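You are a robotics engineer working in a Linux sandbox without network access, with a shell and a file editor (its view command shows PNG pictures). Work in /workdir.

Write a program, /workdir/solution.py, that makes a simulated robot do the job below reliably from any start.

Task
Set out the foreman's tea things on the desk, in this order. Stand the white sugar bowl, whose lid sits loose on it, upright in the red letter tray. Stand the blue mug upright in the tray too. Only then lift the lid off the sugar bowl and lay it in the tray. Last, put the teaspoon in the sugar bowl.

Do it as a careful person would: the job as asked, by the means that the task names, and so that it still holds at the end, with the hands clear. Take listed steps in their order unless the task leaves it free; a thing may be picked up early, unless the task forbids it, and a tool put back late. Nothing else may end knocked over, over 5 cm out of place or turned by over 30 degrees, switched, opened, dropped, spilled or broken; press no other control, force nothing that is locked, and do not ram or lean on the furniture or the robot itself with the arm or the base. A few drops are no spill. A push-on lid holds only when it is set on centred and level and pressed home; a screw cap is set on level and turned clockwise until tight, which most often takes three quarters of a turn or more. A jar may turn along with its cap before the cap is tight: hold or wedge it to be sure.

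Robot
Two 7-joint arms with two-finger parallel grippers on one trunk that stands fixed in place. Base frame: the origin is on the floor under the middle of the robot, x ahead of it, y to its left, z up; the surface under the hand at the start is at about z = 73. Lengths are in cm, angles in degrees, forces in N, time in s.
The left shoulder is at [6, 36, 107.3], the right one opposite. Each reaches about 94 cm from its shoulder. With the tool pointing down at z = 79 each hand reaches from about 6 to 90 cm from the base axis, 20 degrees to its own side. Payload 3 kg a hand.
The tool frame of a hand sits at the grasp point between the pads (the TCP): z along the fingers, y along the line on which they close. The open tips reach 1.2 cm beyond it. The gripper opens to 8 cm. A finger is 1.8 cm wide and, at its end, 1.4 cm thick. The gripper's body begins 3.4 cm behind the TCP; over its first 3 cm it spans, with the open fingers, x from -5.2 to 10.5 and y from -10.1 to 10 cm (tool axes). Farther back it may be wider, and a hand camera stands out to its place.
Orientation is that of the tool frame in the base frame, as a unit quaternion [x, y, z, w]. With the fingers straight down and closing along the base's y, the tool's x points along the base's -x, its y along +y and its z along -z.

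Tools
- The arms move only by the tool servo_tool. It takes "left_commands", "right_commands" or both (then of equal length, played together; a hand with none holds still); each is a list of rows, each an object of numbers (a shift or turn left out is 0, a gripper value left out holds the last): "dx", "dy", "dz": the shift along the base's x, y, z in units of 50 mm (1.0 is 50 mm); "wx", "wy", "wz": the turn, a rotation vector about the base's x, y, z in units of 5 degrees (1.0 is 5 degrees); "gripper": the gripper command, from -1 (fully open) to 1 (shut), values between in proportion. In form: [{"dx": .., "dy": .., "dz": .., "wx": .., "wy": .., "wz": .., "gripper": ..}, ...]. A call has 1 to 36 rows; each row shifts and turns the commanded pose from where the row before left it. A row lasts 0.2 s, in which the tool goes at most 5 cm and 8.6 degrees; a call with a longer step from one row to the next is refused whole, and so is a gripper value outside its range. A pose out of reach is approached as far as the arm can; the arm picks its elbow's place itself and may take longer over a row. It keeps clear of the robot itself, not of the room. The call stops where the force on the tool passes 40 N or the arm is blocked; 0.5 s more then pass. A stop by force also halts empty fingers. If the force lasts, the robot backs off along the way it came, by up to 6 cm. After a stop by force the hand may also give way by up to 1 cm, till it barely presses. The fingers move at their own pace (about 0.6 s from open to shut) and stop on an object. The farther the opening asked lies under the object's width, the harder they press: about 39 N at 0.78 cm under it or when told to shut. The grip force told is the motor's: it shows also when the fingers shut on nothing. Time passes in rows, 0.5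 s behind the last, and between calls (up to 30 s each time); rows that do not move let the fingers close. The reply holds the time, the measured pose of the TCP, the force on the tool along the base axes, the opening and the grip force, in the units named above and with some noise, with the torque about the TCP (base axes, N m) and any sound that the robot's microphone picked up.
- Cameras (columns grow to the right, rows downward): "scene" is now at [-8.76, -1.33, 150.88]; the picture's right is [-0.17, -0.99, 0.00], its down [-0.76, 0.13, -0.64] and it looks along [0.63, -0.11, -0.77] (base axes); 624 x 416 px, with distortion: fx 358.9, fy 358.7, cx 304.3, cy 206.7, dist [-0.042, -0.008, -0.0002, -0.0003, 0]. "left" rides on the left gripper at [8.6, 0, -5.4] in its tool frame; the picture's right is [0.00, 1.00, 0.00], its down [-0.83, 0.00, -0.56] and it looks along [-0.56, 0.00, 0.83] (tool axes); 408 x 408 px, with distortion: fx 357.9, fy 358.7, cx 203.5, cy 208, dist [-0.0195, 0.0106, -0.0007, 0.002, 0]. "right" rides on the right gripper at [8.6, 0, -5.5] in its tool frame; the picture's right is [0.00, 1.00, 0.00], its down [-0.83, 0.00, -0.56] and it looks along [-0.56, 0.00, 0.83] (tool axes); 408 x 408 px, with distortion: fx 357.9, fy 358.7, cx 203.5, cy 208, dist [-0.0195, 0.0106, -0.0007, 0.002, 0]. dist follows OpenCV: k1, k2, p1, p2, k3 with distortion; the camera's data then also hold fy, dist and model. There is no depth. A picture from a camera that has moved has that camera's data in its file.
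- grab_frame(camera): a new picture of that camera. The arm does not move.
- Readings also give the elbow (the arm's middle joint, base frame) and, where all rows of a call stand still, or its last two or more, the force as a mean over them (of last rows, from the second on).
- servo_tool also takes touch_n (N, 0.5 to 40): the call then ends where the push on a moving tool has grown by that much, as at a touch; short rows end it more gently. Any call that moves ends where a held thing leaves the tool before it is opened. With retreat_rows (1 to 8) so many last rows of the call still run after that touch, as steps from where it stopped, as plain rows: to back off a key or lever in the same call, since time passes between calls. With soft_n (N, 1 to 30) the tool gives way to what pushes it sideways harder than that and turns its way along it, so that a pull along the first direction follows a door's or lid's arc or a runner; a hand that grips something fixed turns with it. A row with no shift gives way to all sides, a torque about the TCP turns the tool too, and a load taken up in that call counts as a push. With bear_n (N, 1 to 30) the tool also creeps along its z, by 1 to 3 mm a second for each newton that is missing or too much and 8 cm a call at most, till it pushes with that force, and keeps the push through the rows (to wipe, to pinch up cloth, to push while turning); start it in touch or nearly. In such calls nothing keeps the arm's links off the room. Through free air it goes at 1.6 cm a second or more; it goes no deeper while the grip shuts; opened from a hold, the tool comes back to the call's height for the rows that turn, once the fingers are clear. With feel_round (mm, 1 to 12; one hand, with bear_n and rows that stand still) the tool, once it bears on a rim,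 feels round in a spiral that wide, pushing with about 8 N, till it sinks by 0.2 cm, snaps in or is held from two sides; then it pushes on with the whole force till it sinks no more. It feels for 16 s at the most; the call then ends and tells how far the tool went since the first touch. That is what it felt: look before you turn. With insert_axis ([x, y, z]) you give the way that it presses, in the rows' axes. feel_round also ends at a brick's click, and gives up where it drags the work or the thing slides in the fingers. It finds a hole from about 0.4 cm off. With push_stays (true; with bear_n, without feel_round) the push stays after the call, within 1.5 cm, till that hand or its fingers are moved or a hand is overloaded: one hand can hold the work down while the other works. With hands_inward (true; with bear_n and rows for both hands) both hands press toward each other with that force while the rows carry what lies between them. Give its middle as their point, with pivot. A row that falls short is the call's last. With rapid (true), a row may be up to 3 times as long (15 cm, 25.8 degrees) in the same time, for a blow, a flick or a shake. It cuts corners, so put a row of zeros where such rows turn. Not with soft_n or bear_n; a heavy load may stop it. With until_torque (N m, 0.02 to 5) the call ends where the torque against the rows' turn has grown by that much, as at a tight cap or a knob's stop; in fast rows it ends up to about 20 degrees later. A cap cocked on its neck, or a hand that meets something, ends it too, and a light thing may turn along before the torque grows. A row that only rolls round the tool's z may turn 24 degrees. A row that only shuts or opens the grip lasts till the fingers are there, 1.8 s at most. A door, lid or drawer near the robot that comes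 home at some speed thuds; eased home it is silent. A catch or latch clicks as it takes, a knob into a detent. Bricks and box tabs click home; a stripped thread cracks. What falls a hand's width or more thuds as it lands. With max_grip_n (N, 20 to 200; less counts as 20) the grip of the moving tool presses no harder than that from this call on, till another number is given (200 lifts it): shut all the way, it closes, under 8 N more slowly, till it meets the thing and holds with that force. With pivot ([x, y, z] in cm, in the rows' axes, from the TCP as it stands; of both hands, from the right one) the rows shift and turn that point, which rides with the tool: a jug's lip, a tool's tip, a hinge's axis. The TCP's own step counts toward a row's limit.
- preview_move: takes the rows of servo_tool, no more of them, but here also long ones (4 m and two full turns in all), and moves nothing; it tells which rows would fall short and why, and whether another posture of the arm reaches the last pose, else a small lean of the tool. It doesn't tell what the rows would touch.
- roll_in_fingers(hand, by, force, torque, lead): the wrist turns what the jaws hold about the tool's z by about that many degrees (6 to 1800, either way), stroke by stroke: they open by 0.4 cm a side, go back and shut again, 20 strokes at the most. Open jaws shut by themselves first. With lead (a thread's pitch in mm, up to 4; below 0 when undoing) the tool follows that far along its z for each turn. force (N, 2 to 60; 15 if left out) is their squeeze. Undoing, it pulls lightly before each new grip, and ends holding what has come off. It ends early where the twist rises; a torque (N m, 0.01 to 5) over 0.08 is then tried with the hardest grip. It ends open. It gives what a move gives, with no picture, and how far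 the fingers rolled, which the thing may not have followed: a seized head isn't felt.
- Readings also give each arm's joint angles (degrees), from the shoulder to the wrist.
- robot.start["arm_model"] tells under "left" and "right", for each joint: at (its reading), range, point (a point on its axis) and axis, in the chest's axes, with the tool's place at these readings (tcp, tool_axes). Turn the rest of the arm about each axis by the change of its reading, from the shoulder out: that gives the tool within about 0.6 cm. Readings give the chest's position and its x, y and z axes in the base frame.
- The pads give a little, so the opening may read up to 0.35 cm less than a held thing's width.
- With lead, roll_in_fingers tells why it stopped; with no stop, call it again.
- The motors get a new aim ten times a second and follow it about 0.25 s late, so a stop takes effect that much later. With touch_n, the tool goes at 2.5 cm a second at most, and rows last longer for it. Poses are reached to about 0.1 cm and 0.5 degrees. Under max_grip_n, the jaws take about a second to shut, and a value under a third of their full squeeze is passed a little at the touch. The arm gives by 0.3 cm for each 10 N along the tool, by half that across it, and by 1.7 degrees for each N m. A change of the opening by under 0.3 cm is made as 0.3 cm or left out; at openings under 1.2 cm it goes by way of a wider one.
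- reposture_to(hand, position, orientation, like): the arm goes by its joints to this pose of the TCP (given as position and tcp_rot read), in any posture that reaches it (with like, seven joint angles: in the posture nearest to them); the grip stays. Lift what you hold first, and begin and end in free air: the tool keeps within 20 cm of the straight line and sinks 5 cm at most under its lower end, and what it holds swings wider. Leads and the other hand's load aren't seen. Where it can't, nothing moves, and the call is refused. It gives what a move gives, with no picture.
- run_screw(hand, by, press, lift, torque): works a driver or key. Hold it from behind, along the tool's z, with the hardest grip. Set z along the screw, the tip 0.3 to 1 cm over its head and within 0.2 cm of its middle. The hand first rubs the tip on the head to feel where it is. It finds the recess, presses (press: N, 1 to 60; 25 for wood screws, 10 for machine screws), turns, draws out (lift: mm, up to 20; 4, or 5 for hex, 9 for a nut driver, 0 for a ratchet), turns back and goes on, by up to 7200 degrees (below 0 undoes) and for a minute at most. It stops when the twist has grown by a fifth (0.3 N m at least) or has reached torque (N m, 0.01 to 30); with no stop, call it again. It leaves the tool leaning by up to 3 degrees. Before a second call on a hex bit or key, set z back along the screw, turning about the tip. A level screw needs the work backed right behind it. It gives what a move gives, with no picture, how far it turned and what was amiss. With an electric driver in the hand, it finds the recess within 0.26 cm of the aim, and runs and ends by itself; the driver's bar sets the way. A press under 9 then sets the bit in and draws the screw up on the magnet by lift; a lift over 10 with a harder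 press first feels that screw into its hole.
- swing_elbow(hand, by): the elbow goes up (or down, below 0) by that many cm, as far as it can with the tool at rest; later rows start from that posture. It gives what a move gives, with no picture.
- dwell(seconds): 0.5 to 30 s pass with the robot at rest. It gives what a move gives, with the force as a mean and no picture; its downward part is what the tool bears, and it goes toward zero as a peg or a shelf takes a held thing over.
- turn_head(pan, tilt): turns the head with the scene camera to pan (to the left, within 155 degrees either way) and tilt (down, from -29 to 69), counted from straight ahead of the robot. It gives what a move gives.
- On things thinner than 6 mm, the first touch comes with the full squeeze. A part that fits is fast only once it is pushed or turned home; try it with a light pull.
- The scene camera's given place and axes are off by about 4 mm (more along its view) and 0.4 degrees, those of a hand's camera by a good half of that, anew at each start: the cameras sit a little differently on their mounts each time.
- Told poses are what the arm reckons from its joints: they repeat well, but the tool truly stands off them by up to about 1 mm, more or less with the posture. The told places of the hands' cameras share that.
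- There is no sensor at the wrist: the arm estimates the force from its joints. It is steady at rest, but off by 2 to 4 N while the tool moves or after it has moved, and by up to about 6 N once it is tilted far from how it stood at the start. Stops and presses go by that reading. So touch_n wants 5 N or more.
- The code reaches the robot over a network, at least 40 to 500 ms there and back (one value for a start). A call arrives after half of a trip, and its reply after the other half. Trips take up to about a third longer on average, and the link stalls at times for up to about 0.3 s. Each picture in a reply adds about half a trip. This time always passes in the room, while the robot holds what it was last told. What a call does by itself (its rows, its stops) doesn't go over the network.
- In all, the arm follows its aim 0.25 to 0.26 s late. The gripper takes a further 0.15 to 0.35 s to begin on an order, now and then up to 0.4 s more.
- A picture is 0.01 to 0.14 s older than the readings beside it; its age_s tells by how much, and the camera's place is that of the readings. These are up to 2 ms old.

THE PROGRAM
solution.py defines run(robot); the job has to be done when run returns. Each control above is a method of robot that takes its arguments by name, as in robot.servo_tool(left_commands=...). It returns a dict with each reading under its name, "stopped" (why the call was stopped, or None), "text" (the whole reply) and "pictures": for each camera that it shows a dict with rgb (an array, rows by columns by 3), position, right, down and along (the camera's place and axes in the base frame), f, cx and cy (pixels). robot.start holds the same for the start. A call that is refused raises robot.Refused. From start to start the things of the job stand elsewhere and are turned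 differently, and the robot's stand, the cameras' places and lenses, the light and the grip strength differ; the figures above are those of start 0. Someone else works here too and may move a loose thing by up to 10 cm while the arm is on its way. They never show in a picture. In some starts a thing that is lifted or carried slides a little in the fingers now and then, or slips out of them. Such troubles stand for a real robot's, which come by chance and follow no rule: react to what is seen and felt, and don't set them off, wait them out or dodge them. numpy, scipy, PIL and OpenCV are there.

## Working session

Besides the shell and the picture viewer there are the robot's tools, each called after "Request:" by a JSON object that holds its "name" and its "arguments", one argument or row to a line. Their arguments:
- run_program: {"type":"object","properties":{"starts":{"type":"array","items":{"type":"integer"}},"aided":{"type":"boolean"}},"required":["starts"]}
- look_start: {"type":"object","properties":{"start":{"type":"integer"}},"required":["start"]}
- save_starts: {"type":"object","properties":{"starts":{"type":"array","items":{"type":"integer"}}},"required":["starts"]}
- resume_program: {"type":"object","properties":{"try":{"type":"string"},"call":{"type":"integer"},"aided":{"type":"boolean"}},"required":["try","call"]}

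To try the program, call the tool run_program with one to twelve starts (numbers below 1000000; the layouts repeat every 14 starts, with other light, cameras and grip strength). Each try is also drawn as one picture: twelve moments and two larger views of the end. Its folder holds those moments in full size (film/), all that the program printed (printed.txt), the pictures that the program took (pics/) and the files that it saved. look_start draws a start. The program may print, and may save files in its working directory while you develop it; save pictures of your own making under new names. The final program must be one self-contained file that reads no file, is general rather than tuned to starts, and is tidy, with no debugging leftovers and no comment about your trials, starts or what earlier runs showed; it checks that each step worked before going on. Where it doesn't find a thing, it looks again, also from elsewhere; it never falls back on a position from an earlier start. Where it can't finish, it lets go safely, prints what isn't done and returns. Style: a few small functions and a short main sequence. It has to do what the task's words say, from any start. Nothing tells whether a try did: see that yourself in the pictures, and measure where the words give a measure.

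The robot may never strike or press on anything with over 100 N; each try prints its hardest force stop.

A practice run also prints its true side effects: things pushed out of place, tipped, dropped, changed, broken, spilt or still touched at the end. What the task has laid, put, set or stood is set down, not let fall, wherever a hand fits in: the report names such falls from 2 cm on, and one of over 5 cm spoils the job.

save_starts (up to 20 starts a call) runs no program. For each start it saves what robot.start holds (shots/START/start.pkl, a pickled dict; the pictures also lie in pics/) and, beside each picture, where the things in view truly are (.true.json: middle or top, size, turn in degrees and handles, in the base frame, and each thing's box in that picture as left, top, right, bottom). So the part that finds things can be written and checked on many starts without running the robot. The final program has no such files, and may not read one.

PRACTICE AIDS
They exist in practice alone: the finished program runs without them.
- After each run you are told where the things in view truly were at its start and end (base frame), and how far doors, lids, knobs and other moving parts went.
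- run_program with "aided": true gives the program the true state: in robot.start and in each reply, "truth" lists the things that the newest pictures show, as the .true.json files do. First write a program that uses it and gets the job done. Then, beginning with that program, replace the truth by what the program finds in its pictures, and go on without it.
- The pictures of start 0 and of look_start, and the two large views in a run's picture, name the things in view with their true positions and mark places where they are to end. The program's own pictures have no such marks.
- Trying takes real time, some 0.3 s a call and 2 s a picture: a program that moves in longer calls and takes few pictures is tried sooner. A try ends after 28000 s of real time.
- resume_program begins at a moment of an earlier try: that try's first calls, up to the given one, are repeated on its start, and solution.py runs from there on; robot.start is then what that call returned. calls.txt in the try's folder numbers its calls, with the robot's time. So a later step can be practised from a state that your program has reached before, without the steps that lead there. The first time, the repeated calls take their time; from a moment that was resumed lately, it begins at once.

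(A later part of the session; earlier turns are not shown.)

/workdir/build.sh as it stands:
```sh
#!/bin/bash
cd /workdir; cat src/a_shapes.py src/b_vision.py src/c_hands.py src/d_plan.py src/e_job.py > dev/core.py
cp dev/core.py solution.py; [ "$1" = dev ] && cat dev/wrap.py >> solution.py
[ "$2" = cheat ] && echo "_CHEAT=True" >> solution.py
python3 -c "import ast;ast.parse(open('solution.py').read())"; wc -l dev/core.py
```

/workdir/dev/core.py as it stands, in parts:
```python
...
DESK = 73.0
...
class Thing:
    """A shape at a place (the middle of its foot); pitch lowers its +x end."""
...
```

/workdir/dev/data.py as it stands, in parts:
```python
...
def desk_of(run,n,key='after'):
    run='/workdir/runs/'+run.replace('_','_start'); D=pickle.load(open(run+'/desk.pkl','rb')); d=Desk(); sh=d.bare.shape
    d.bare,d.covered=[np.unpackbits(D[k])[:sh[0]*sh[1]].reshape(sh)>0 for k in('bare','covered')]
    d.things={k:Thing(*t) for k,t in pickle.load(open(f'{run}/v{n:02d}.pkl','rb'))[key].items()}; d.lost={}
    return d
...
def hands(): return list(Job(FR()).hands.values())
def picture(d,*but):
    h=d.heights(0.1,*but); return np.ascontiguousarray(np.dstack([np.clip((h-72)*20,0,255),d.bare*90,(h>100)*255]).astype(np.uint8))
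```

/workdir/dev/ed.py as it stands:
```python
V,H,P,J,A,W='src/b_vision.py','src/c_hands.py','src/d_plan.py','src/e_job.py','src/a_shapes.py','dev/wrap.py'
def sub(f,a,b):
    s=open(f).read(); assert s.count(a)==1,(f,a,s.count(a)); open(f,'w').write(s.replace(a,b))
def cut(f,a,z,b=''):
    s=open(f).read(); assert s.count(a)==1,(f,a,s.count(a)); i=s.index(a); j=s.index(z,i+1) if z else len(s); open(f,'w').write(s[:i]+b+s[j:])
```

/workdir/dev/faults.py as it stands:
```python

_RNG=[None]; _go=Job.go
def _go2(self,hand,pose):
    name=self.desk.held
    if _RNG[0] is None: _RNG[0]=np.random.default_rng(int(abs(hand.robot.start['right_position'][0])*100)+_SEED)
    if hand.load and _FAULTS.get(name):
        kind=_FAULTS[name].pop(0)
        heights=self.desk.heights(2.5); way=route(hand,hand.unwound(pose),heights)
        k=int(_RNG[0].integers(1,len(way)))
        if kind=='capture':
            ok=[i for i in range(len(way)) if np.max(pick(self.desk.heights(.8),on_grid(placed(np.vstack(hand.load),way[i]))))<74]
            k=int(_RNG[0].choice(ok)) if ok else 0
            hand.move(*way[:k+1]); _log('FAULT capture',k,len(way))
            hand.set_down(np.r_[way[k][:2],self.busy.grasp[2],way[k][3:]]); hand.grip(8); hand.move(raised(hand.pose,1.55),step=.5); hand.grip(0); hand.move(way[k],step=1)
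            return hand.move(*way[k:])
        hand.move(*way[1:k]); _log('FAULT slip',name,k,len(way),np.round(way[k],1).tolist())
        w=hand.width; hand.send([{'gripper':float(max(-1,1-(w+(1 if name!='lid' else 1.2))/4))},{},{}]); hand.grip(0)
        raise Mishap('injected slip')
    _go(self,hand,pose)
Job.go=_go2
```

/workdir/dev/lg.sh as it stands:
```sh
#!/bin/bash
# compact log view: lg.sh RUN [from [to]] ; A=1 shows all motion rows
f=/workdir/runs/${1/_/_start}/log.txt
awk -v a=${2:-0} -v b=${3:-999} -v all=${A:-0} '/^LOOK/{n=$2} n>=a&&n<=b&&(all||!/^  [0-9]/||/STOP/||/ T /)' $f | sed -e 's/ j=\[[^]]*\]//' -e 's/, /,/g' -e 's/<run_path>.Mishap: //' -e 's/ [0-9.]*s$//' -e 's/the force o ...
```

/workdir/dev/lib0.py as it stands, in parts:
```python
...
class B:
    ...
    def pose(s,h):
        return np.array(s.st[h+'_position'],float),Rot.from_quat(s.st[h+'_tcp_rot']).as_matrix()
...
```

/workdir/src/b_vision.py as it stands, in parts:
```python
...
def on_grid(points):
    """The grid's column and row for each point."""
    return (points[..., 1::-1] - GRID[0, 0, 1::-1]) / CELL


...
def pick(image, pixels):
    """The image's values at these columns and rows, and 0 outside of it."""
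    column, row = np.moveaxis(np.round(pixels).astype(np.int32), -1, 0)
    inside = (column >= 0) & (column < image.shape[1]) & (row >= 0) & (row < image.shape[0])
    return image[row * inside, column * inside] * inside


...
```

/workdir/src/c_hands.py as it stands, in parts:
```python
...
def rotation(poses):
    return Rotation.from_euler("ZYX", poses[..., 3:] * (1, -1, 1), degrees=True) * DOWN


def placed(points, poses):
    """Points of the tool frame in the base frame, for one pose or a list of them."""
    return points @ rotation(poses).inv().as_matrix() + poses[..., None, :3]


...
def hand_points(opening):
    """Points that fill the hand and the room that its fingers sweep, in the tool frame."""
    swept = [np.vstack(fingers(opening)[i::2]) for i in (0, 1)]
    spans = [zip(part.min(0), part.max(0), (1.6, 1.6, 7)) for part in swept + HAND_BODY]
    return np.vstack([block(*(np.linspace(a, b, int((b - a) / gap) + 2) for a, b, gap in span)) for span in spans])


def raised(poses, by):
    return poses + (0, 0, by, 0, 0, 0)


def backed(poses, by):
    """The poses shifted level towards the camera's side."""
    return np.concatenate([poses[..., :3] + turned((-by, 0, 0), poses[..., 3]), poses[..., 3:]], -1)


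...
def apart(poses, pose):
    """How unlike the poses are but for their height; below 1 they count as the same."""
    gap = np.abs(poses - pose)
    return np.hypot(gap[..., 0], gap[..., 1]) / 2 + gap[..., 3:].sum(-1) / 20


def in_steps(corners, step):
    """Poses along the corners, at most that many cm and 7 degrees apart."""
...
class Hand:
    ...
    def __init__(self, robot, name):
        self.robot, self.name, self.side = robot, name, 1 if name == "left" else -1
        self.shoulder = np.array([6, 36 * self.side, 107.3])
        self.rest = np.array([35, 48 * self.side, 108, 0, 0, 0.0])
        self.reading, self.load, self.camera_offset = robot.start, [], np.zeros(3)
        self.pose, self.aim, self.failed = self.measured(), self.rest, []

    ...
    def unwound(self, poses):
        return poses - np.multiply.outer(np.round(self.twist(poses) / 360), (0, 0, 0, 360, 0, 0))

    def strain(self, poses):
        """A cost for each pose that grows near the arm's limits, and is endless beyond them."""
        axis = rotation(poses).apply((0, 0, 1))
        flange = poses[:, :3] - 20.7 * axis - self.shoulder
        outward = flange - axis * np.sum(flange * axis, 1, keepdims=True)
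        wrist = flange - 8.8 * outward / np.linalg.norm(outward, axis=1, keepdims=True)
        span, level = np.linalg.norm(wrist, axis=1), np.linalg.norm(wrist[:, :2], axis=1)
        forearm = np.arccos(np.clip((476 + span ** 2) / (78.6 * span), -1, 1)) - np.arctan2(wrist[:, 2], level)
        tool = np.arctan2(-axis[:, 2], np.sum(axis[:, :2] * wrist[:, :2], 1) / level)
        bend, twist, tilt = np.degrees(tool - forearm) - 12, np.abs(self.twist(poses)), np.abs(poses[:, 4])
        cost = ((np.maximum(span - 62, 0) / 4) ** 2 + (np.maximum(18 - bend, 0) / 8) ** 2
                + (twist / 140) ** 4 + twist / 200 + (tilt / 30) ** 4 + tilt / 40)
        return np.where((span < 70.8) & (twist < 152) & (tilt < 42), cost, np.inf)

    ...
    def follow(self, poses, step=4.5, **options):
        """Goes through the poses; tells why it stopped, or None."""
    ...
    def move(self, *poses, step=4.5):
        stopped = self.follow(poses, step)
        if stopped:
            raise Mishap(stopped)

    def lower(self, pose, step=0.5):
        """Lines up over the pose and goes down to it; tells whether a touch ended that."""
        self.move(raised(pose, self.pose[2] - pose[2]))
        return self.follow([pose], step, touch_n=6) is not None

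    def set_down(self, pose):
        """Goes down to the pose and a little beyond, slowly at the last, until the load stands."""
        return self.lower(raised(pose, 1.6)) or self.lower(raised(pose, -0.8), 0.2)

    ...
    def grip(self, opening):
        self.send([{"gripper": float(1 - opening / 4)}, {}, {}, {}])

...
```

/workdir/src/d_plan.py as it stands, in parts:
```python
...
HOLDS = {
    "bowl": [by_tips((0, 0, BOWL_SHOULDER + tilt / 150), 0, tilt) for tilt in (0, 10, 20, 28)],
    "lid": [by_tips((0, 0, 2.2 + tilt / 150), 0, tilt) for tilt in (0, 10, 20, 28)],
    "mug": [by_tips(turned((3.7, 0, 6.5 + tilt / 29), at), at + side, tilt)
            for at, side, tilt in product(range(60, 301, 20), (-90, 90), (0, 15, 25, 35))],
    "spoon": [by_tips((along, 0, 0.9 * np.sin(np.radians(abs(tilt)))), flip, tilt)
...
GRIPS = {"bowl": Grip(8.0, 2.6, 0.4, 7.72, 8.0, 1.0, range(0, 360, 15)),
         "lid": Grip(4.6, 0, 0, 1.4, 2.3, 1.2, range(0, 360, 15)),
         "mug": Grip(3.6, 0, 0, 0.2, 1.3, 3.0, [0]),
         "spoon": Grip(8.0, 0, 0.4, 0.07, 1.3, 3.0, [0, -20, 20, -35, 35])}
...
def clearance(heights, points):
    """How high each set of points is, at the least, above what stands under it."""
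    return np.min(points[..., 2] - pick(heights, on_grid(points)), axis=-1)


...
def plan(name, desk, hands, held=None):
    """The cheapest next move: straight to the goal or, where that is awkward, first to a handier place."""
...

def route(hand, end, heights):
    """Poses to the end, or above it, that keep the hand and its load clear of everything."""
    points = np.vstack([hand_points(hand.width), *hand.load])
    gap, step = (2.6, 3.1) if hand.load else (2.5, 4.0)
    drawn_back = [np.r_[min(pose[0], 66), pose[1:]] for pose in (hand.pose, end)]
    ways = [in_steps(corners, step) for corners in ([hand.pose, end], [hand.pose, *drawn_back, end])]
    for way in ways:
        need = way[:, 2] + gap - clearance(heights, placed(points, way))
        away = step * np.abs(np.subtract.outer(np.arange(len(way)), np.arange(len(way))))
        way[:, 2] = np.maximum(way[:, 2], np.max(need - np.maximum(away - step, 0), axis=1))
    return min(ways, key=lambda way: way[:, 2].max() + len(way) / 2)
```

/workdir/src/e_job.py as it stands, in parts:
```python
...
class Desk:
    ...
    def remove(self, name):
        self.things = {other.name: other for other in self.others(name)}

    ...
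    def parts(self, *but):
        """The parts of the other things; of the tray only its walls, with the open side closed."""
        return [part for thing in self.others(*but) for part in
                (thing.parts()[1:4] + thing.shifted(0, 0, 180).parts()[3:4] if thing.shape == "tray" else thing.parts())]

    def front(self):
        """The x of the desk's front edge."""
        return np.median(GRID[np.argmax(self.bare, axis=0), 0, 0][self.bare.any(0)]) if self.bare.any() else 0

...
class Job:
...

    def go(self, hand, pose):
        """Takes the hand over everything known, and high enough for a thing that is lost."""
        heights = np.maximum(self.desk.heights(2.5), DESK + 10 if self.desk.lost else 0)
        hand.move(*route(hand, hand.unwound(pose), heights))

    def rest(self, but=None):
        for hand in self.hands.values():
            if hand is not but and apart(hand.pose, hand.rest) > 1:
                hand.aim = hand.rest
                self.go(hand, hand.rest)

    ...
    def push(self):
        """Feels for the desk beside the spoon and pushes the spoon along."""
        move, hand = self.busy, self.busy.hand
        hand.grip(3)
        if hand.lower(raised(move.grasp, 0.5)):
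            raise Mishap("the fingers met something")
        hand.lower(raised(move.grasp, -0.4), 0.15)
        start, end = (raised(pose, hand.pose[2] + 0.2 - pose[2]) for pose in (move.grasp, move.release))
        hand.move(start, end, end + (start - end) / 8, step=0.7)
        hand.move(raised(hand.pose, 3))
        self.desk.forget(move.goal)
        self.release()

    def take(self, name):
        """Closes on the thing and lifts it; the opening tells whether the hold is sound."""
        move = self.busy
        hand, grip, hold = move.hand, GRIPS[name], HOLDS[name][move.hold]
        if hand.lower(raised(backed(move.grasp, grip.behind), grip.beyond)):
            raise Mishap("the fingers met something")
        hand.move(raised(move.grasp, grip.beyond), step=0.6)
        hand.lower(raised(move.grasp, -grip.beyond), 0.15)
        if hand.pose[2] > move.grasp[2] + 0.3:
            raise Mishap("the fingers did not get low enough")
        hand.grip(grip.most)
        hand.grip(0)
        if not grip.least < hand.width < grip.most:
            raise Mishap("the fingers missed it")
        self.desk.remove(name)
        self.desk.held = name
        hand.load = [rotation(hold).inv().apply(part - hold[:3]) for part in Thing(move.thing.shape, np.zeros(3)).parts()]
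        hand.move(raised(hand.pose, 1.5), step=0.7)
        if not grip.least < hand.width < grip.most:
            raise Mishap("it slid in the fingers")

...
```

```bash
cd /workdir && A=1 dev/lg.sh 019_23 6 6 | cut -c1-150; PYTHONPATH=dev python3 - <<'E'
from ed import *
cut(P,'def route(hand',None,'''def hazard(hand, way, heights, front):
    """How badly a slip would end along the way: in a long fall, on top of something or near the desk's edge."""
    load = placed(np.vstack(hand.load), way)
    fall = load[..., 2].min(1) - DESK
    onto = np.any(pick(heights, on_grid(load)) > DESK + 2, axis=1)
    edge = np.maximum(front + 11 - load[..., 0].mean(1), 0)
    return np.sum((0.2 + fall / 10) * (1 + 1.5 * onto + edge / 3)) + 100 * np.isinf(hand.strain(way)).any()


def route(hand, end, desk):
    """Poses to the end, or above it, that keep clear of everything, also of a thing that is lost."""
    heights = np.maximum(desk.heights(2.5), DESK + 10 if desk.lost else 0)
    points, step = np.vstack([hand_points(hand.width), *hand.load]), 3.1 if hand.load else 4.0
    detours = [[], [np.r_[min(pose[0], 66), pose[1:]] for pose in (hand.pose, end)]]
    if hand.load and apart(hand.pose, end) > 6:
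        detours += [[np.r_[x, (hand.pose + share * (end - hand.pose))[1:]]]
                    for x, share in product((64, 70, 76, 82), (0.1, 0.4, 0.7))]
    ways = [in_steps([hand.pose, *detour, end], step) for detour in detours]
    for way in ways:
        need = way[:, 2] + 2.5 - clearance(heights, placed(points, way))
        away = step * np.abs(np.subtract.outer(np.arange(len(way)), np.arange(len(way))))
        way[:, 2] = np.maximum(way[:, 2], np.max(need - np.maximum(away - step, 0), axis=1))
    if hand.load:
        return min(ways, key=lambda way: hazard(hand, way, heights, desk.front()))
    return min(ways, key=lambda way: way[:, 2].max() + len(way) / 2)
''')
cut(J,'    def go(self, hand, pose):','    def rest(self','''    def go(self, hand, pose):
        hand.move(*route(hand, hand.unwound(pose), self.desk))

''')
sub(P,'(-90, 90), (0, 15, 25, 35))]','(-90, 90), (0, 15, 25, 35, 45, 53))]')
sub(H,'(span < 70.8) & (twist < 152) & (tilt < 42)','(span < 71.1) & (twist < 152) & (tilt < 54)')
sub(H,'np.array([35, 48 * self.side, 108','np.array([40, 47 * self.side, 108')
cut(H,'    def lower(self','    def set_down','''    def lower(self, pose, step=0.5, touch=6):
        """Lines up over the pose and goes down to it; tells whether a touch ended that. An early one is tried again."""
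        self.move(raised(pose, self.pose[2] - pose[2]))
        height = np.inf
        while self.follow([pose], step, touch_n=touch):
            if self.pose[2] < pose[2] + 1.2 or self.pose[2] > height - 0.3:
                return True
            height = self.pose[2]
        return False

''')
sub(J,'hand.lower(raised(move.grasp, 0.5))','hand.lower(raised(move.grasp, 0.5), touch=8)')
sub(J,'hand.lower(raised(backed(move.grasp, grip.behind), grip.beyond))','hand.lower(raised(backed(move.grasp, grip.behind), grip.beyond), touch=8)')
sub('dev/faults.py','way=route(hand,hand.unwound(pose),heights)','way=route(hand,hand.unwound(pose),self.desk)')
E
./build.sh dev; cd dev; cat > routes.py <<'E'
from data import *
ims=[]
for a in sys.argv[1:]:
    run,n,name=a.split(':'); d=desk_of(run,int(n)); H=hands(); t0=time.time(); m=plan(name,d,H); h=m.hand; hold=HOLDS[name][m.hold]
    h.load=[rotation(hold).inv().apply(part - hold[:3]) for part in Thing(m.thing.shape, np.zeros(3)).parts()]
    h.pose=raised(m.grasp,1.5); h.reading=dict(h.reading); h.reading[h.name+'_grip_width']=GRIPS[name].most; d.remove(name); t1=time.time()
    w=route(h,raised(m.release,2.5),d); print(a,h.name,round(m.cost,1),np.round(m.grasp).tolist(),np.round(m.release).tolist(),f'{t1-t0:.1f} {time.time()-t1:.1f}s',np.round(w[:,2]-m.grasp[2]).astype(int).tolist())
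    im=picture(d); c=placed(np.vstack(h.load),w).mean(1)
    for p in on_grid(c): cv2.circle(im,tuple(p.astype(int).tolist()),3,(255,255,255),-1)
    ims.append(im[::-1,::-1][60:310,130:650])
while len(ims)%3: ims.append(ims[0]*0)
cv2.imwrite('v.png',np.vstack([np.hstack(ims[i:i+3]) for i in range(0,len(ims),3)]))
E
python3 routes.py 019_23:6:bowl 019_19:10:mug 019_24:12:mug 019_21:10:mug 019_25:5:bowl 019_18:5:bowl 019_20:10:mug 019_22:6:bowl 019_19:5:bowl
```

```text
LOOK 6 0.3s | lidded bowl q0.32 e=[0.13,0.04]
PLAN bowl left c=0.7 h=1 g=[72.9,8.0,79.4,45.0,10.0] r=[59.7,-13.4,79.8,-120.0,10.0] goal=[59.6,-13.5,73.4],240
  44.2 l n=1  [70.95,6.21,86.16,45.1,9.93,-0.02] F=[0.6,-0.7,0.7] w=7.95  
  47.4 l n=13 T [70.98,6.15,79.8,45.1,9.93,-0.02] F=[0.6,-1.1,0.5] w=7.95  
  49.0 l n=5  [72.83,8.02,79.74,45.1,9.93,-0.02] F=[1.6,-1.5,1.1] w=7.97  
  51.1 l n=6 T [72.87,8.0,79.25,45.11,9.89,-0.13] F=[-0.5,-0.8,2.2] w=8.0 STOP touch
  52.5 l n=4  [72.87,8.0,79.25,45.11,9.89,-0.13] F=[-0.8,-0.5,1.9] w=8.0  
  54.3 l n=4  [72.86,8.01,79.24,45.11,9.89,-0.13] F=[-1.4,-0.3,1.5] w=7.92  
HELD bowl [73.1,8.2,77.7] -175.0 tilt 0 foot 74.5
  55.5 l n=3  [72.85,8.03,80.74,45.1,9.93,-0.02] F=[0.7,-0.2,-2.1] w=7.92  
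PLAN bowl left c=1.8 h=1 g=[72.9,8.0,79.4,0.0,10.0] r=[59.7,-13.4,79.8,-120.0,10.0] goal=[59.6,-13.5,73.4],240
HELD bowl [73.3,8.2,76.2] -174.0 tilt 0 foot 73.0
  57.4 l n=27  [72.67,7.71,90.46,42.72,10.24,0.06] F=[1.7,-1.0,-1.9] w=0.0 STOP the held thing left the tool
MISHAP stopped in row 4 (left hand): the held thing left the tool
HELD bowl [73.3,8.2,76.2] -174.0 tilt 0 foot 73.0
  58.8 l n=4  [72.68,7.72,90.45,42.73,10.35,0.02] F=[1.8,-0.8,-1.9] w=0.0  
RELEASE bowl
HELD bowl [73.3,8.2,76.2] -174.0 tilt 0 foot 73.0
  60.9 l n=4  [72.68,7.72,90.45,42.73,10.35,0.02] F=[1.8,-0.9,-1.9] w=7.95  
  62.4 l n=5  [70.69,5.95,90.89,42.73,10.35,0.02] F=[1.2,-1.4,-0.6] w=7.95  
  63.9 l n=4  [70.69,5.97,97.91,42.73,10.35,0.02] F=[-0.7,-1.9,0.3] w=7.95  
  67.8 l n=15  [34.99,47.98,108.07,-0.23,0.12,-0.23] F=[2.5,-2.0,-1.0] w=7.95  
  71.2 r n=10  [52.04,-14.32,116.05,0.11,0.11,-0.0] F=[0.6,-1.8,0.1] w=7.95  
1110 dev/core.py
019_23:6:bowl left 3.1 [73.0, 8.0, 79.0, 45.0, 10.0, 0.0] [60.0, -13.0, 80.0, -120.0, 10.0, 0.0] 0.4 0.1s [11, 11, 9, 7, 9, 9, 9, 9, 9, 9, 9, 9, 9, 9, 9, 9, 9, 9, 9, 8, 7, 4, 3, 3, 4, 4]
019_19:10:mug right 1.6 [56.0, 9.0, 81.0, 96.0, 0.0, 0.0] [61.0, -20.0, 81.0, 50.0, 0.0, 0.0] 1.3 0.1s [2, 2, 3, 6, 9, 10, 12, 12, 12, 12, 12, 12, 10]
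019_24:12:mug left 16.5 [93.0, 46.0, 82.0, 32.0, 35.0, 0.0] [58.0, -21.0, 82.0, 30.0, 35.0, 0.0] 1.4 0.1s [2, 2, 2, 2, 2, 2, 2, 2, 2, 2, 2, 2, 2, 2, 2, 2, 3, 6, 9, 9, 10, 10, 10, 10, 10, 10]
019_21:10:mug left 4.9 [64.0, 22.0, 81.0, -59.0, 15.0, 0.0] [58.0, -20.0, 82.0, -90.0, 15.0, 0.0] 1.3 0.1s [2, 2, 2, 2, 3, 6, 9, 9, 10, 12, 12, 12, 12, 12, 12, 10]
019_25:5:bowl right 2.4 [73.0, 3.0, 79.0, 45.0, 10.0, 0.0] [73.0, -27.0, 80.0, 60.0, 10.0, 0.0] 0.4 0.1s [2, 2, 2, 3, 6, 9, 9, 9, 9, 9, 9]
019_18:5:bowl left 2.1 [73.0, 13.0, 79.0, -60.0, 0.0, 0.0] [62.0, -12.0, 80.0, -120.0, 0.0, 0.0] 0.4 0.1s [3, 6, 9, 9, 9, 9, 9, 9, 8, 5, 4]
019_20:10:mug left 1.4 [62.0, 36.0, 81.0, -52.0, 0.0, 0.0] [56.0, -14.0, 81.0, -90.0, 0.0, 0.0] 1.6 0.1s [2, 2, 2, 2, 2, 2, 2, 2, 2, 2, 2, 3, 6, 9, 9, 9, 9, 9, 9]
019_22:6:bowl left 4.8 [73.0, 13.0, 79.0, -60.0, 20.0, 0.0] [70.0, -13.0, 80.0, -80.0, 20.0, 0.0] 0.4 0.0s [2, 2, 2, 3, 6, 9, 9, 9, 9, 9, 9]
019_19:5:bowl right 2.5 [73.0, 3.0, 79.0, 75.0, 20.0, 0.0] [65.0, -12.0, 80.0, 120.0, 20.0, 0.0] 0.4 0.0s [8, 9, 9, 9, 9, 9, 9, 9]
```

View /workdir/dev/v.png

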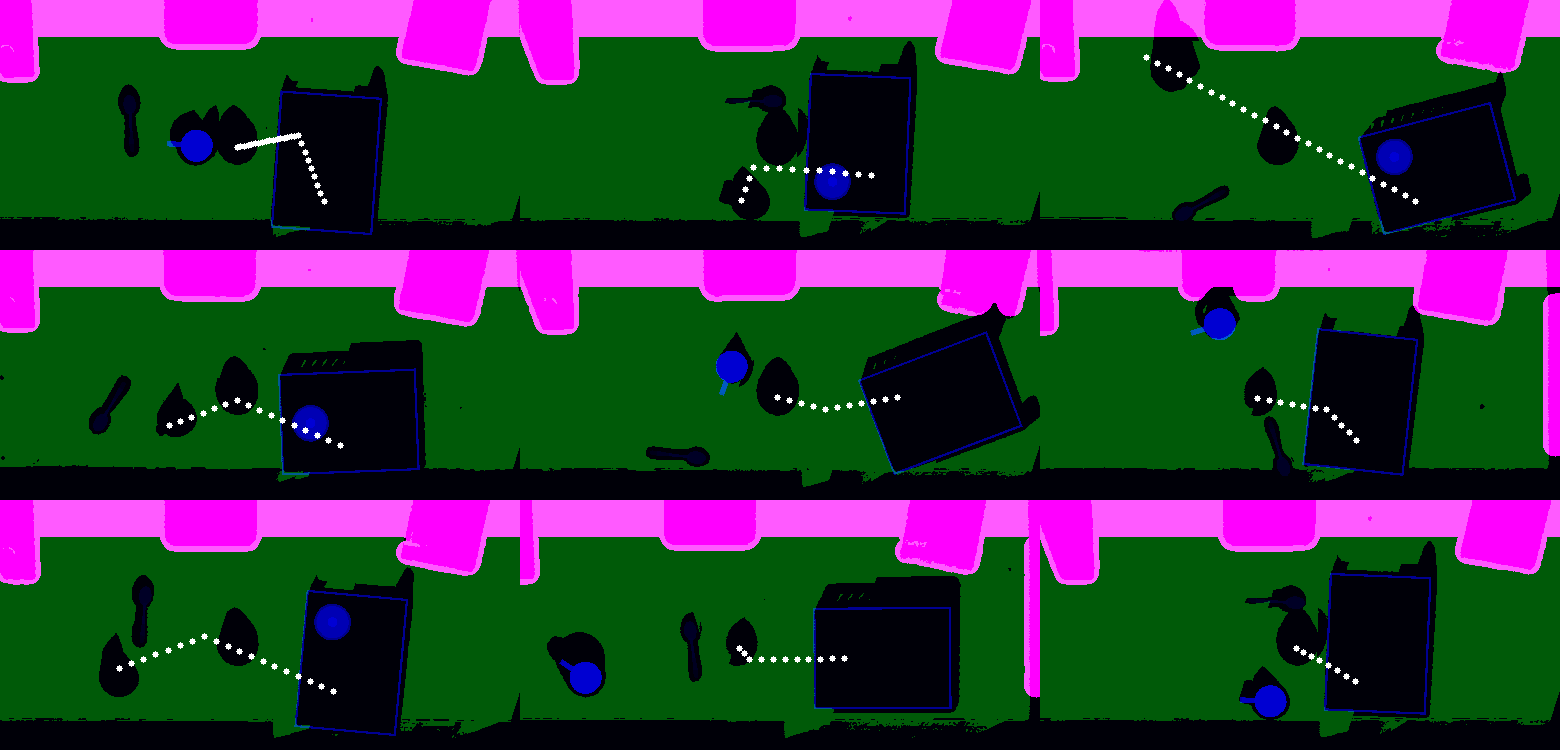

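```bash
cd /workdir; ls; cat build.sh; wc -l src/*.py; cat src/a_shapes.py src/b_vision.py
```

```text
build.sh
dev
pics
runs
shots
solution.py
src
start0
#!/bin/bash
cd /workdir; cat src/a_shapes.py src/b_vision.py src/c_hands.py src/d_plan.py src/e_job.py > dev/core.py
cp dev/core.py solution.py; [ "$1" = dev ] && cat dev/wrap.py >> solution.py
[ "$2" = cheat ] && echo "_CHEAT=True" >> solution.py
python3 -c "import ast;ast.parse(open('solution.py').read())"; wc -l dev/core.py
  116 src/a_shapes.py
  255 src/b_vision.py
  175 src/c_hands.py
  186 src/d_plan.py
  378 src/e_job.py
 1110 total
"""Sets out the tea things: sugar bowl and mug into the tray, lid off, teaspoon in.

The things are found by fitting their known shapes to the colours in the pictures. Each
move is planned over a height map of the desk, and is checked by touch and by a new look.
Lengths are in cm and angles in degrees. A hand's pose is [x, y, z, yaw, tilt, roll]: at
zero angles the fingers point down and the camera is on the robot's side; a positive tilt
swings the fingers away from the camera's side.
"""
from collections import Counter, namedtuple
from contextlib import suppress
from copy import copy
from dataclasses import dataclass, replace
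from itertools import product

import cv2
import numpy as np
from scipy.spatial.transform import Rotation

DESK = 73.0
TRAY_FLOOR = DESK + 0.4
TRAY_HALF = np.array([12.0, 16.5])
LID_SEAT = 5.8
BOWL_SHOULDER = 5.15


class Mishap(Exception):
    """Something went otherwise than planned; the step can be tried again."""


# ---------------------------------------------------------------- shapes

def rings(*profile, count=32):
    """Points of a round body, from (radius, height) pairs."""
    a = np.linspace(0, 2 * np.pi, count, endpoint=False)
    return np.vstack([np.c_[r * np.cos(a), r * np.sin(a), np.full(count, z)] for r, z in profile])


def block(xs, ys, zs):
    return np.array(list(product(xs, ys, zs)), float)


def strip(*path):
    """Pieces of a bent strip in the xz plane, from (x, z, half width, half thickness)."""
    cuts = [block((x - t, x + t), (-w, w), (z - t, z + t)) for x, z, w, t in path]
    return [np.vstack(pair) for pair in zip(cuts, cuts[1:])]


MUG_HANDLE = strip((3.9, 8.1, .55, .25), (5.4, 8.3, .55, .25), (6.7, 7.25, .55, .25), (7.15, 5.9, .55, .25),
                   (6.85, 4.45, .55, .25), (5.75, 2.8, .55, .25), (4, 1.7, .55, .25))
BOWL_BODY = [rings((2.9, 0), (3.6, 1), (4.2, 2), (4.47, 3.2), (4.3, 4.2), (3.9, 5.5)), rings((3.93, 5.5), (3.93, 6.4))]
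LID_TOP = [rings((3.9, 0.7), (3.8, 0.9), (1, 1.8)), rings((0.6, 2.3), (1.1, 2.9), (0.55, 3.5))]
SPOON_HANDLE = strip((-6.9, .15, .25, .06), (-6.3, .15, .45, .06), (-5, .1, .46, .06), (-2, .6, .24, .06),
                     (1.2, 1.2, .18, .06), (2.7, 1.2, .34, .06))
SPOON_SCOOP = rings((1, 0.95), (0.6, 0.35)) * (2.3, 1.45, 1) + (4.7, 0, 0)
TRAY_WALLS = [block((-12.6, -12.3), (-17.1, 17.1), (0, 6.3)), block((12.3, 12.6), (-17.1, 17.1), (0, 6.3)),
              block((-12.6, 12.6), (16.8, 17.1), (0, 6.3)), block((-12.6, 12.6), (-17.1, -16.8), (0, 0.9)),
              block((-12.6, -9.8), (-17.1, -16.8), (0, 6.3)), block((9.8, 12.6), (-17.1, -16.8), (0, 6.3))]

# Each shape is a list of layers, the topmost first; a layer is a colour and its convex parts.
SHAPES = {
    "tray": [("red", [block((-12.4, 12.4), (-16.9, 16.9), (0, 0.4)), *TRAY_WALLS])],
    "mug": [("shaded", [rings((3.8, 9.5))]), ("blue", [rings((3.65, 0), (3.75, 0.4), (3.9, 9.45)), *MUG_HANDLE])],
    "bowl": [("shaded", [rings((3.53, 6.45))]), ("shaded", BOWL_BODY)],
    "lidded bowl": [("white", [part + (0, 0, LID_SEAT) for part in LID_TOP]), ("shaded", BOWL_BODY)],
    "lid": [("white", [*LID_TOP, rings((3.3, 0), (3.3, 0.7))])],
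    "spoon": [("metal", [SPOON_SCOOP, *SPOON_HANDLE])],
    "leaning spoon": [("metal", SPOON_HANDLE)],
}


def turned(points, yaw):
    """Points turned about the vertical; both arguments may be arrays."""
    c, s = np.cos(np.radians(yaw)), np.sin(np.radians(yaw))
    x, y, z = np.moveaxis(np.asarray(points, float), -1, 0)
    return np.stack(np.broadcast_arrays(c * x - s * y, s * x + c * y, z), -1)


@dataclass(frozen=True)
class Thing:
    """A shape at a place (the middle of its foot); pitch lowers its +x end."""
    shape: str
    place: np.ndarray
    yaw: float = 0.0
    pitch: float = 0.0
    seen_from: float = np.inf

    @property
    def name(self):
        return self.shape.split()[-1]

    def turn(self):
        return Rotation.from_euler("ZY", (self.yaw, self.pitch), degrees=True).as_matrix()

    def layers(self):
        turn = self.turn()
        return [(colour, [part @ turn.T + self.place for part in parts]) for colour, parts in SHAPES[self.shape]]

    def parts(self):
        return [part for _, parts in self.layers() for part in parts]

    def points(self):
        return np.vstack(self.parts())

    def shifted(self, dx, dy, dyaw=0.0):
        return replace(self, place=self.place + (dx, dy, 0), yaw=self.yaw + dyaw)


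def in_tray(tray, thing):
    return np.all(np.abs(turned(thing.place - tray.place, -tray.yaw)[:2]) < TRAY_HALF)


def walls_between(tray, eye, place):
    """The tray's walls that may hide the place from the eye."""
    eye, place = turned([eye - tray.place, place - tray.place], -tray.yaw)
    nearest = [np.clip(place, wall.min(0), wall.max(0)) for wall in TRAY_WALLS]
    return [wall for wall, spot in zip(tray.parts()[1:], nearest) if (eye - spot)[:2] @ (place - spot)[:2] < 0]


# ---------------------------------------------------------------- seeing

CELL = 0.25
GRID = np.stack(np.meshgrid(np.arange(15, 125, CELL), np.arange(-90, 100, CELL), [0.0],
                            indexing="ij"), -1)[:, :, 0]
WORK_AREA = (GRID[..., 0] > 48) & (GRID[..., 0] < 101)
GOOD_FIT = {"tray": 0.8, "mug": 0.8, "bowl": 0.6, "lid": 0.8, "spoon": 0.6}


def on_grid(points):
    """The grid's column and row for each point."""
    return (points[..., 1::-1] - GRID[0, 0, 1::-1]) / CELL


def fill(image, corners, value):
    hull = cv2.convexHull(np.clip(corners * 16, -1e5, 1e5).round().astype(np.int32))
    cv2.fillConvexPoly(image, hull, value, cv2.LINE_8, 4)


def pick(image, pixels):
    """The image's values at these columns and rows, and 0 outside of it."""
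    column, row = np.moveaxis(np.round(pixels).astype(np.int32), -1, 0)
    inside = (column >= 0) & (column < image.shape[1]) & (row >= 0) & (row < image.shape[0])
    return image[row * inside, column * inside] * inside


def disc(radius):
    size = 2 * int(round(radius)) + 1
    return cv2.getStructuringElement(cv2.MORPH_ELLIPSE, (size, size))


def ramp(value, middle, width):
    return np.clip((value - middle) / width, -1, 1)


def sort_colours(logs, scale):
    """For each colour a map from -1 (not it) to 1 (it); scale is in pixels per cm."""
    light, redness, blueness = logs[..., 1], logs[..., 0] - logs[..., 1], logs[..., 2] - logs[..., 1]
    wood, red = (redness > 0.15) & (redness < 0.48) & (blueness < -0.03), redness > 0.56
    pale = light - 2.5 * np.minimum(redness, 0.42) - 2 * np.maximum(blueness, 0)
    white = ramp(pale, np.median(pale[wood | red] if (wood | red).any() else pale) + 0.55, 0.2)
    blue, wood = ramp(blueness, 0.11, 0.09), wood & (white < 0)
    broad = np.ones((int(3.4 * scale) | 1,) * 2, np.uint8)
    narrow = (np.maximum(cv2.morphologyEx(light, cv2.MORPH_BLACKHAT, broad),
                         cv2.morphologyEx(light, cv2.MORPH_TOPHAT, broad)) / 0.6
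              + cv2.morphologyEx(np.minimum(redness, 0.5), cv2.MORPH_BLACKHAT, broad) / 0.16)
    return {"wood": np.float32(wood), "white": white, "blue": blue,
            "shaded": np.maximum(np.maximum(white, ramp(-redness, -0.16, 0.06)), -0.3) - np.maximum(blue, 0) * 2,
            "red": ramp(redness, 0.56, 0.1) * (wood | (redness > 0.48)), "metal": ramp(narrow, 1.1, 0.6)}


def find_edges(image, strong):
    """A complex map of edges: its size tells how clear the edge is, its angle twice the slope's direction."""
    slopes = cv2.Sobel(image, -1, 1, 0, scale=1 / 8) + 1j * cv2.Sobel(image, -1, 0, 1, scale=1 / 8)
    edges = np.sum(np.atleast_3d(slopes) ** 2, axis=-1)
    return edges * np.tanh(np.sqrt(np.abs(edges)) / strong) / (np.abs(edges) + 1e-9)


def blurred(edges, width):
    return cv2.GaussianBlur(edges.real, (0, 0), width) + 1j * cv2.GaussianBlur(edges.imag, (0, 0), width)


def outline(mask):
    """The pixels on the mask's outline, and the edge that is to be expected at each."""
    loops = [loop[:, 0] for loop in cv2.findContours(mask, cv2.RETR_LIST, cv2.CHAIN_APPROX_NONE)[0]]
    loops.append(np.zeros((0, 2), int))
    along = np.vstack([np.roll(loop, 3, 0) - np.roll(loop, -3, 0) for loop in loops]) @ (1, 1j)
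    return np.vstack(loops), -along ** 2 / (np.abs(along) ** 2 + 1e-9)


class View:
    """A picture with its camera, its colour maps and the pixels that nothing known hides."""

    def __init__(self, picture, offset):
        self.rgb = np.asarray(picture["rgb"], np.uint8)
        self.axes = Rotation.from_matrix([picture[k] for k in ("right", "down", "along")]).as_matrix()
        self.eye = picture["position"] + offset @ self.axes
        self.focal = np.array([picture["f"], picture.get("fy", picture["f"])], float)
        self.centre = np.array([picture["cx"], picture["cy"]], float)
        self.dist = np.array(picture.get("dist", np.zeros(5)), float)
        self.clear = np.pad(np.ones(np.subtract(self.rgb.shape[:2], 4), np.uint8), 2)
        self.scale = self.focal[0] / max(self.eye[2] - DESK, 14)
        self.logs = np.log(cv2.GaussianBlur(self.rgb.astype(np.float32), (0, 0), 0.8) + 10)
        self.colours = sort_colours(self.logs, self.scale)
        edges = find_edges(self.logs, 0.08)
        self.edges = 0.6 * blurred(edges, 0.6) + 0.6 * blurred(edges, 0.15 * self.scale)

    def project(self, points):
        q = (points - self.eye) @ self.axes.T
        x, y = np.moveaxis(np.clip(q[..., :2] / np.maximum(q[..., 2:], 0.5), -4, 4), -1, 0)
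        k1, k2, p1, p2, k3 = self.dist
        r2 = np.minimum(x * x + y * y, 1.6)
        gain = 1 + r2 * (k1 + r2 * (k2 + r2 * k3))
        return np.stack([x * gain + 2 * p1 * x * y + p2 * (r2 + 2 * x * x),
                         y * gain + p1 * (r2 + 2 * y * y) + 2 * p2 * x * y], -1) * self.focal + self.centre

    def flatten(self, image, height):
        """The image as it lies on the level plane at that height, on the desk's grid."""
        pixels = self.project(GRID + (0, 0, height)).astype(np.float32)
        return cv2.remap(np.float32(image), pixels, None, cv2.INTER_LINEAR)

    def cover(self, parts):
        mask = np.zeros_like(self.clear)
        for part in parts:
            fill(mask, self.project(part), 1)
        return mask

    def without(self, parts, margin=4):
        view = copy(self)
        view.clear = self.clear & (1 - cv2.dilate(self.cover(parts), disc(margin)))
        return view

    def share(self, thing):
        """How much of the thing is in sight."""
        return pick(self.clear, self.project(thing.points())).mean()

    def distance(self, thing):
        return np.linalg.norm(thing.place - self.eye)

    def matches(self, thing):
        """For each layer of the thing the evidence and length of its outline, then of its colour and area."""
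        free, rows = self.clear, []
        for colour, parts in thing.layers():
            mask = self.cover(parts)
            pixels, expected = outline(mask)
            found = np.real(pick(self.edges, pixels) * expected.conj())[pick(free, pixels) > 0]
            area = cv2.countNonZero(mask & free)
            rows.append((found.sum(), len(found), cv2.mean(self.colours[colour], mask & free)[0] * area, area))
            free = free & (1 - mask)
        return np.array(rows)

    def score(self, thing):
        edge, _, colour, _ = self.matches(thing).sum(0)
        return edge + 0.4 * colour / self.scale

    def unrest(self, thing):
        """How full of edges the ground round the thing is."""
        mask, scale = self.cover(thing.parts()), self.focal[0] / self.distance(thing)
        ring = cv2.dilate(mask, disc(2 * scale)) - cv2.dilate(mask, disc(0.7 * scale))
        return cv2.mean(np.abs(self.edges), ring & self.clear)[0]

    def quality(self, thing):
        """Above 0 where the thing has its outline and its colours; a lying spoon also needs calm ground round it."""
        edge, length, colour, area = self.matches(thing).T
        quality = edge.sum() / (length.sum() + 1) + np.min(colour / (area + 1)) / 4 - GOOD_FIT[thing.name]
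        if thing.shape == "spoon":
            quality -= 4 * max(self.unrest(thing) - 0.35, 0)
        return quality


def climb(view, thing, step=0.3):
    """Shifts and turns the thing until it explains the picture best."""
    spin = {"tray": 3.0, "mug": 15.0, "spoon": 8.0}.get(thing.shape)
    moves = [(1, 0, 0), (-1, 0, 0), (0, 1, 0), (0, -1, 0)]
    if spin:
        moves += [(0, 0, spin), (0, 0, -spin)]
        moves += [(*turned((0, side, 0), thing.yaw)[:2], way * spin) for side in (-.5, .5) for way in (-1, 1)]
    best = view.score(thing)
    while step > 0.02:
        trials = [thing.shifted(*np.multiply(move, step)) for move in moves]
        scores = [view.score(trial) for trial in trials]
        if max(scores) > best:
            best, thing = max(scores), trials[int(np.argmax(scores))]
        else:
            step /= 2
    return thing


def refine(view, thing):
    """The best fit near the thing; the mug's handle and the tray's opening are looked for all round."""
    long, wide, step = {"tray": (4, 4, 0.8), "spoon": (5, 2, 0.4)}.get(thing.shape, (2, 2, 0.45))
    shifts = turned(block(range(-long, long + 1), range(-wide, wide + 1), [0]) * step, thing.yaw)
    thing = climb(view, max((thing.shifted(*shift) for shift in shifts), key=view.score), step * 0.7)
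    turns = {"mug": range(12, 349, 8), "tray": [180]}.get(thing.shape)
    if turns:
        other = climb(view, max((thing.shifted(0, 0, turn) for turn in turns), key=view.score))
        if view.score(other) > 1.02 * view.score(thing):
            return other
    return thing


def stencil(shape, yaw, reach):
    """Weights for the colour and the edges of the shape's topmost layer, as seen from above."""
    foot = np.zeros((2 * reach + 1,) * 2, np.uint8)
    for part in Thing(shape, np.zeros(3), yaw).layers()[0][1]:
        fill(foot, part[:, 1::-1] / CELL + reach, 1)
    rim = cv2.dilate(foot, disc(7)) - cv2.dilate(foot, disc(2))
    pixels, expected = outline(foot)
    edges = np.zeros(foot.shape, complex)
    edges[pixels[:, 1], pixels[:, 0]] = expected / len(expected)
    return np.float32(np.dstack([(foot / foot.sum() - rim / rim.sum()) / 2, edges.real, edges.imag]))


def guesses(view, shape):
    """The places and turns where the shape's topmost layer best matches the flattened picture."""
    colour, parts = SHAPES[shape][0]
    height = DESK + (3 if shape == "tray" else np.median(parts[0][:, 2]))
    clear = view.flatten(cv2.erode(view.clear, disc(3)), height)
    edges = blurred(find_edges(view.flatten(view.logs, height), 0.12), 0.7) * clear
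    tint = view.flatten(np.maximum(view.colours[colour], 0), height) * clear
    reach = int(np.linalg.norm(np.vstack(parts)[:, :2], axis=1).max() / CELL) + 8
    left, top, wide, high = cv2.boundingRect(np.uint8(WORK_AREA & (clear > 0)))
    if not wide:
        return
    flat = np.pad(np.float32(np.dstack([tint, edges.real, edges.imag])), ((reach,), (reach,), (0,)))
    flat = flat[top:top + high + 2 * reach, left:left + wide + 2 * reach]
    yaws = {"spoon": range(0, 360, 5), "tray": range(0, 180, 6)}.get(shape, [0])
    matches = np.array([cv2.matchTemplate(flat, stencil(shape, yaw, reach), cv2.TM_CCORR) for yaw in yaws])
    places = GRID[top:top + high, left:left + wide] + (0, 0, DESK)
    for _ in range(1 if shape == "tray" else 3):
        turn, row, column = np.unravel_index(np.argmax(matches), matches.shape)
        if matches[turn, row, column] > 0.3:
            yield Thing(shape, places[row, column], yaws[turn])
        matches[:, np.linalg.norm(places - places[row, column], axis=-1) < 4] = 0


def detect(view, shape, tray):
    """Fits of the shape anywhere in the view, standing on the desk or in the tray."""
    for thing in guesses(view, shape):
        if tray and shape != "tray" and in_tray(tray, thing):
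            thing = replace(thing, place=np.r_[thing.place[:2], TRAY_FLOOR])
        thing = refine(view, thing)
        if view.share(thing) > (0.6 if shape == "tray" else 0.8):
            yield thing


def with_true_lid(view, bowl):
    """The bowl with or without its lid, as the inner edge of its rim tells."""
    edge, length, _, _ = view.matches(climb(view, replace(bowl, shape="bowl")))[0]
    return climb(view, replace(bowl, shape="bowl" if edge > 0.6 * length else "lidded bowl"))


def leaning_spoon(view, bowl):
    """The best fit of the handle of a spoon that rests in the bowl."""
    def best(yaws, sides, pitches):
        return max((Thing("leaning spoon", bowl.place + turned((-3.3, side, 5.4), yaw), yaw, pitch)
                    for yaw, side, pitch in product(yaws, sides, pitches)), key=view.score)

    rough = best(range(0, 360, 3), (-0.7, 0, 0.7), [46])
    return best(rough.yaw + np.arange(-9, 10, 1.5), np.arange(-1, 1.1, 0.2), (42, 46, 50))


def find_pads(before, view, near):
    """The pixel at the tip of the dark pads that have shut between the views, and half of their width."""
    column, row = np.round(near).astype(int)
    change = np.minimum(np.abs(view.logs - before.logs).sum(2), 0.6)[row - 35:row + 40, column - 42:column + 43]
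    top = row - 35 + np.argmax(np.gradient(change.mean(1)))
    slope = np.gradient(np.log(view.rgb[top + 10:top + 40, :, 1].mean(0) + 4))
    middles, reach = column + np.arange(-25, 25, 0.25), np.arange(26, 42, 0.25)
    left, right = (np.interp(middles[:, None] + side * reach, np.arange(len(slope)), side * slope) for side in (-1, 1))
    mirrored = np.maximum(left, 0) * np.maximum(right, 0) + 1e-9
    best = np.argmax(mirrored.sum(1))
    return np.array([middles[best], top]), np.average(reach, weights=mirrored[best])
```

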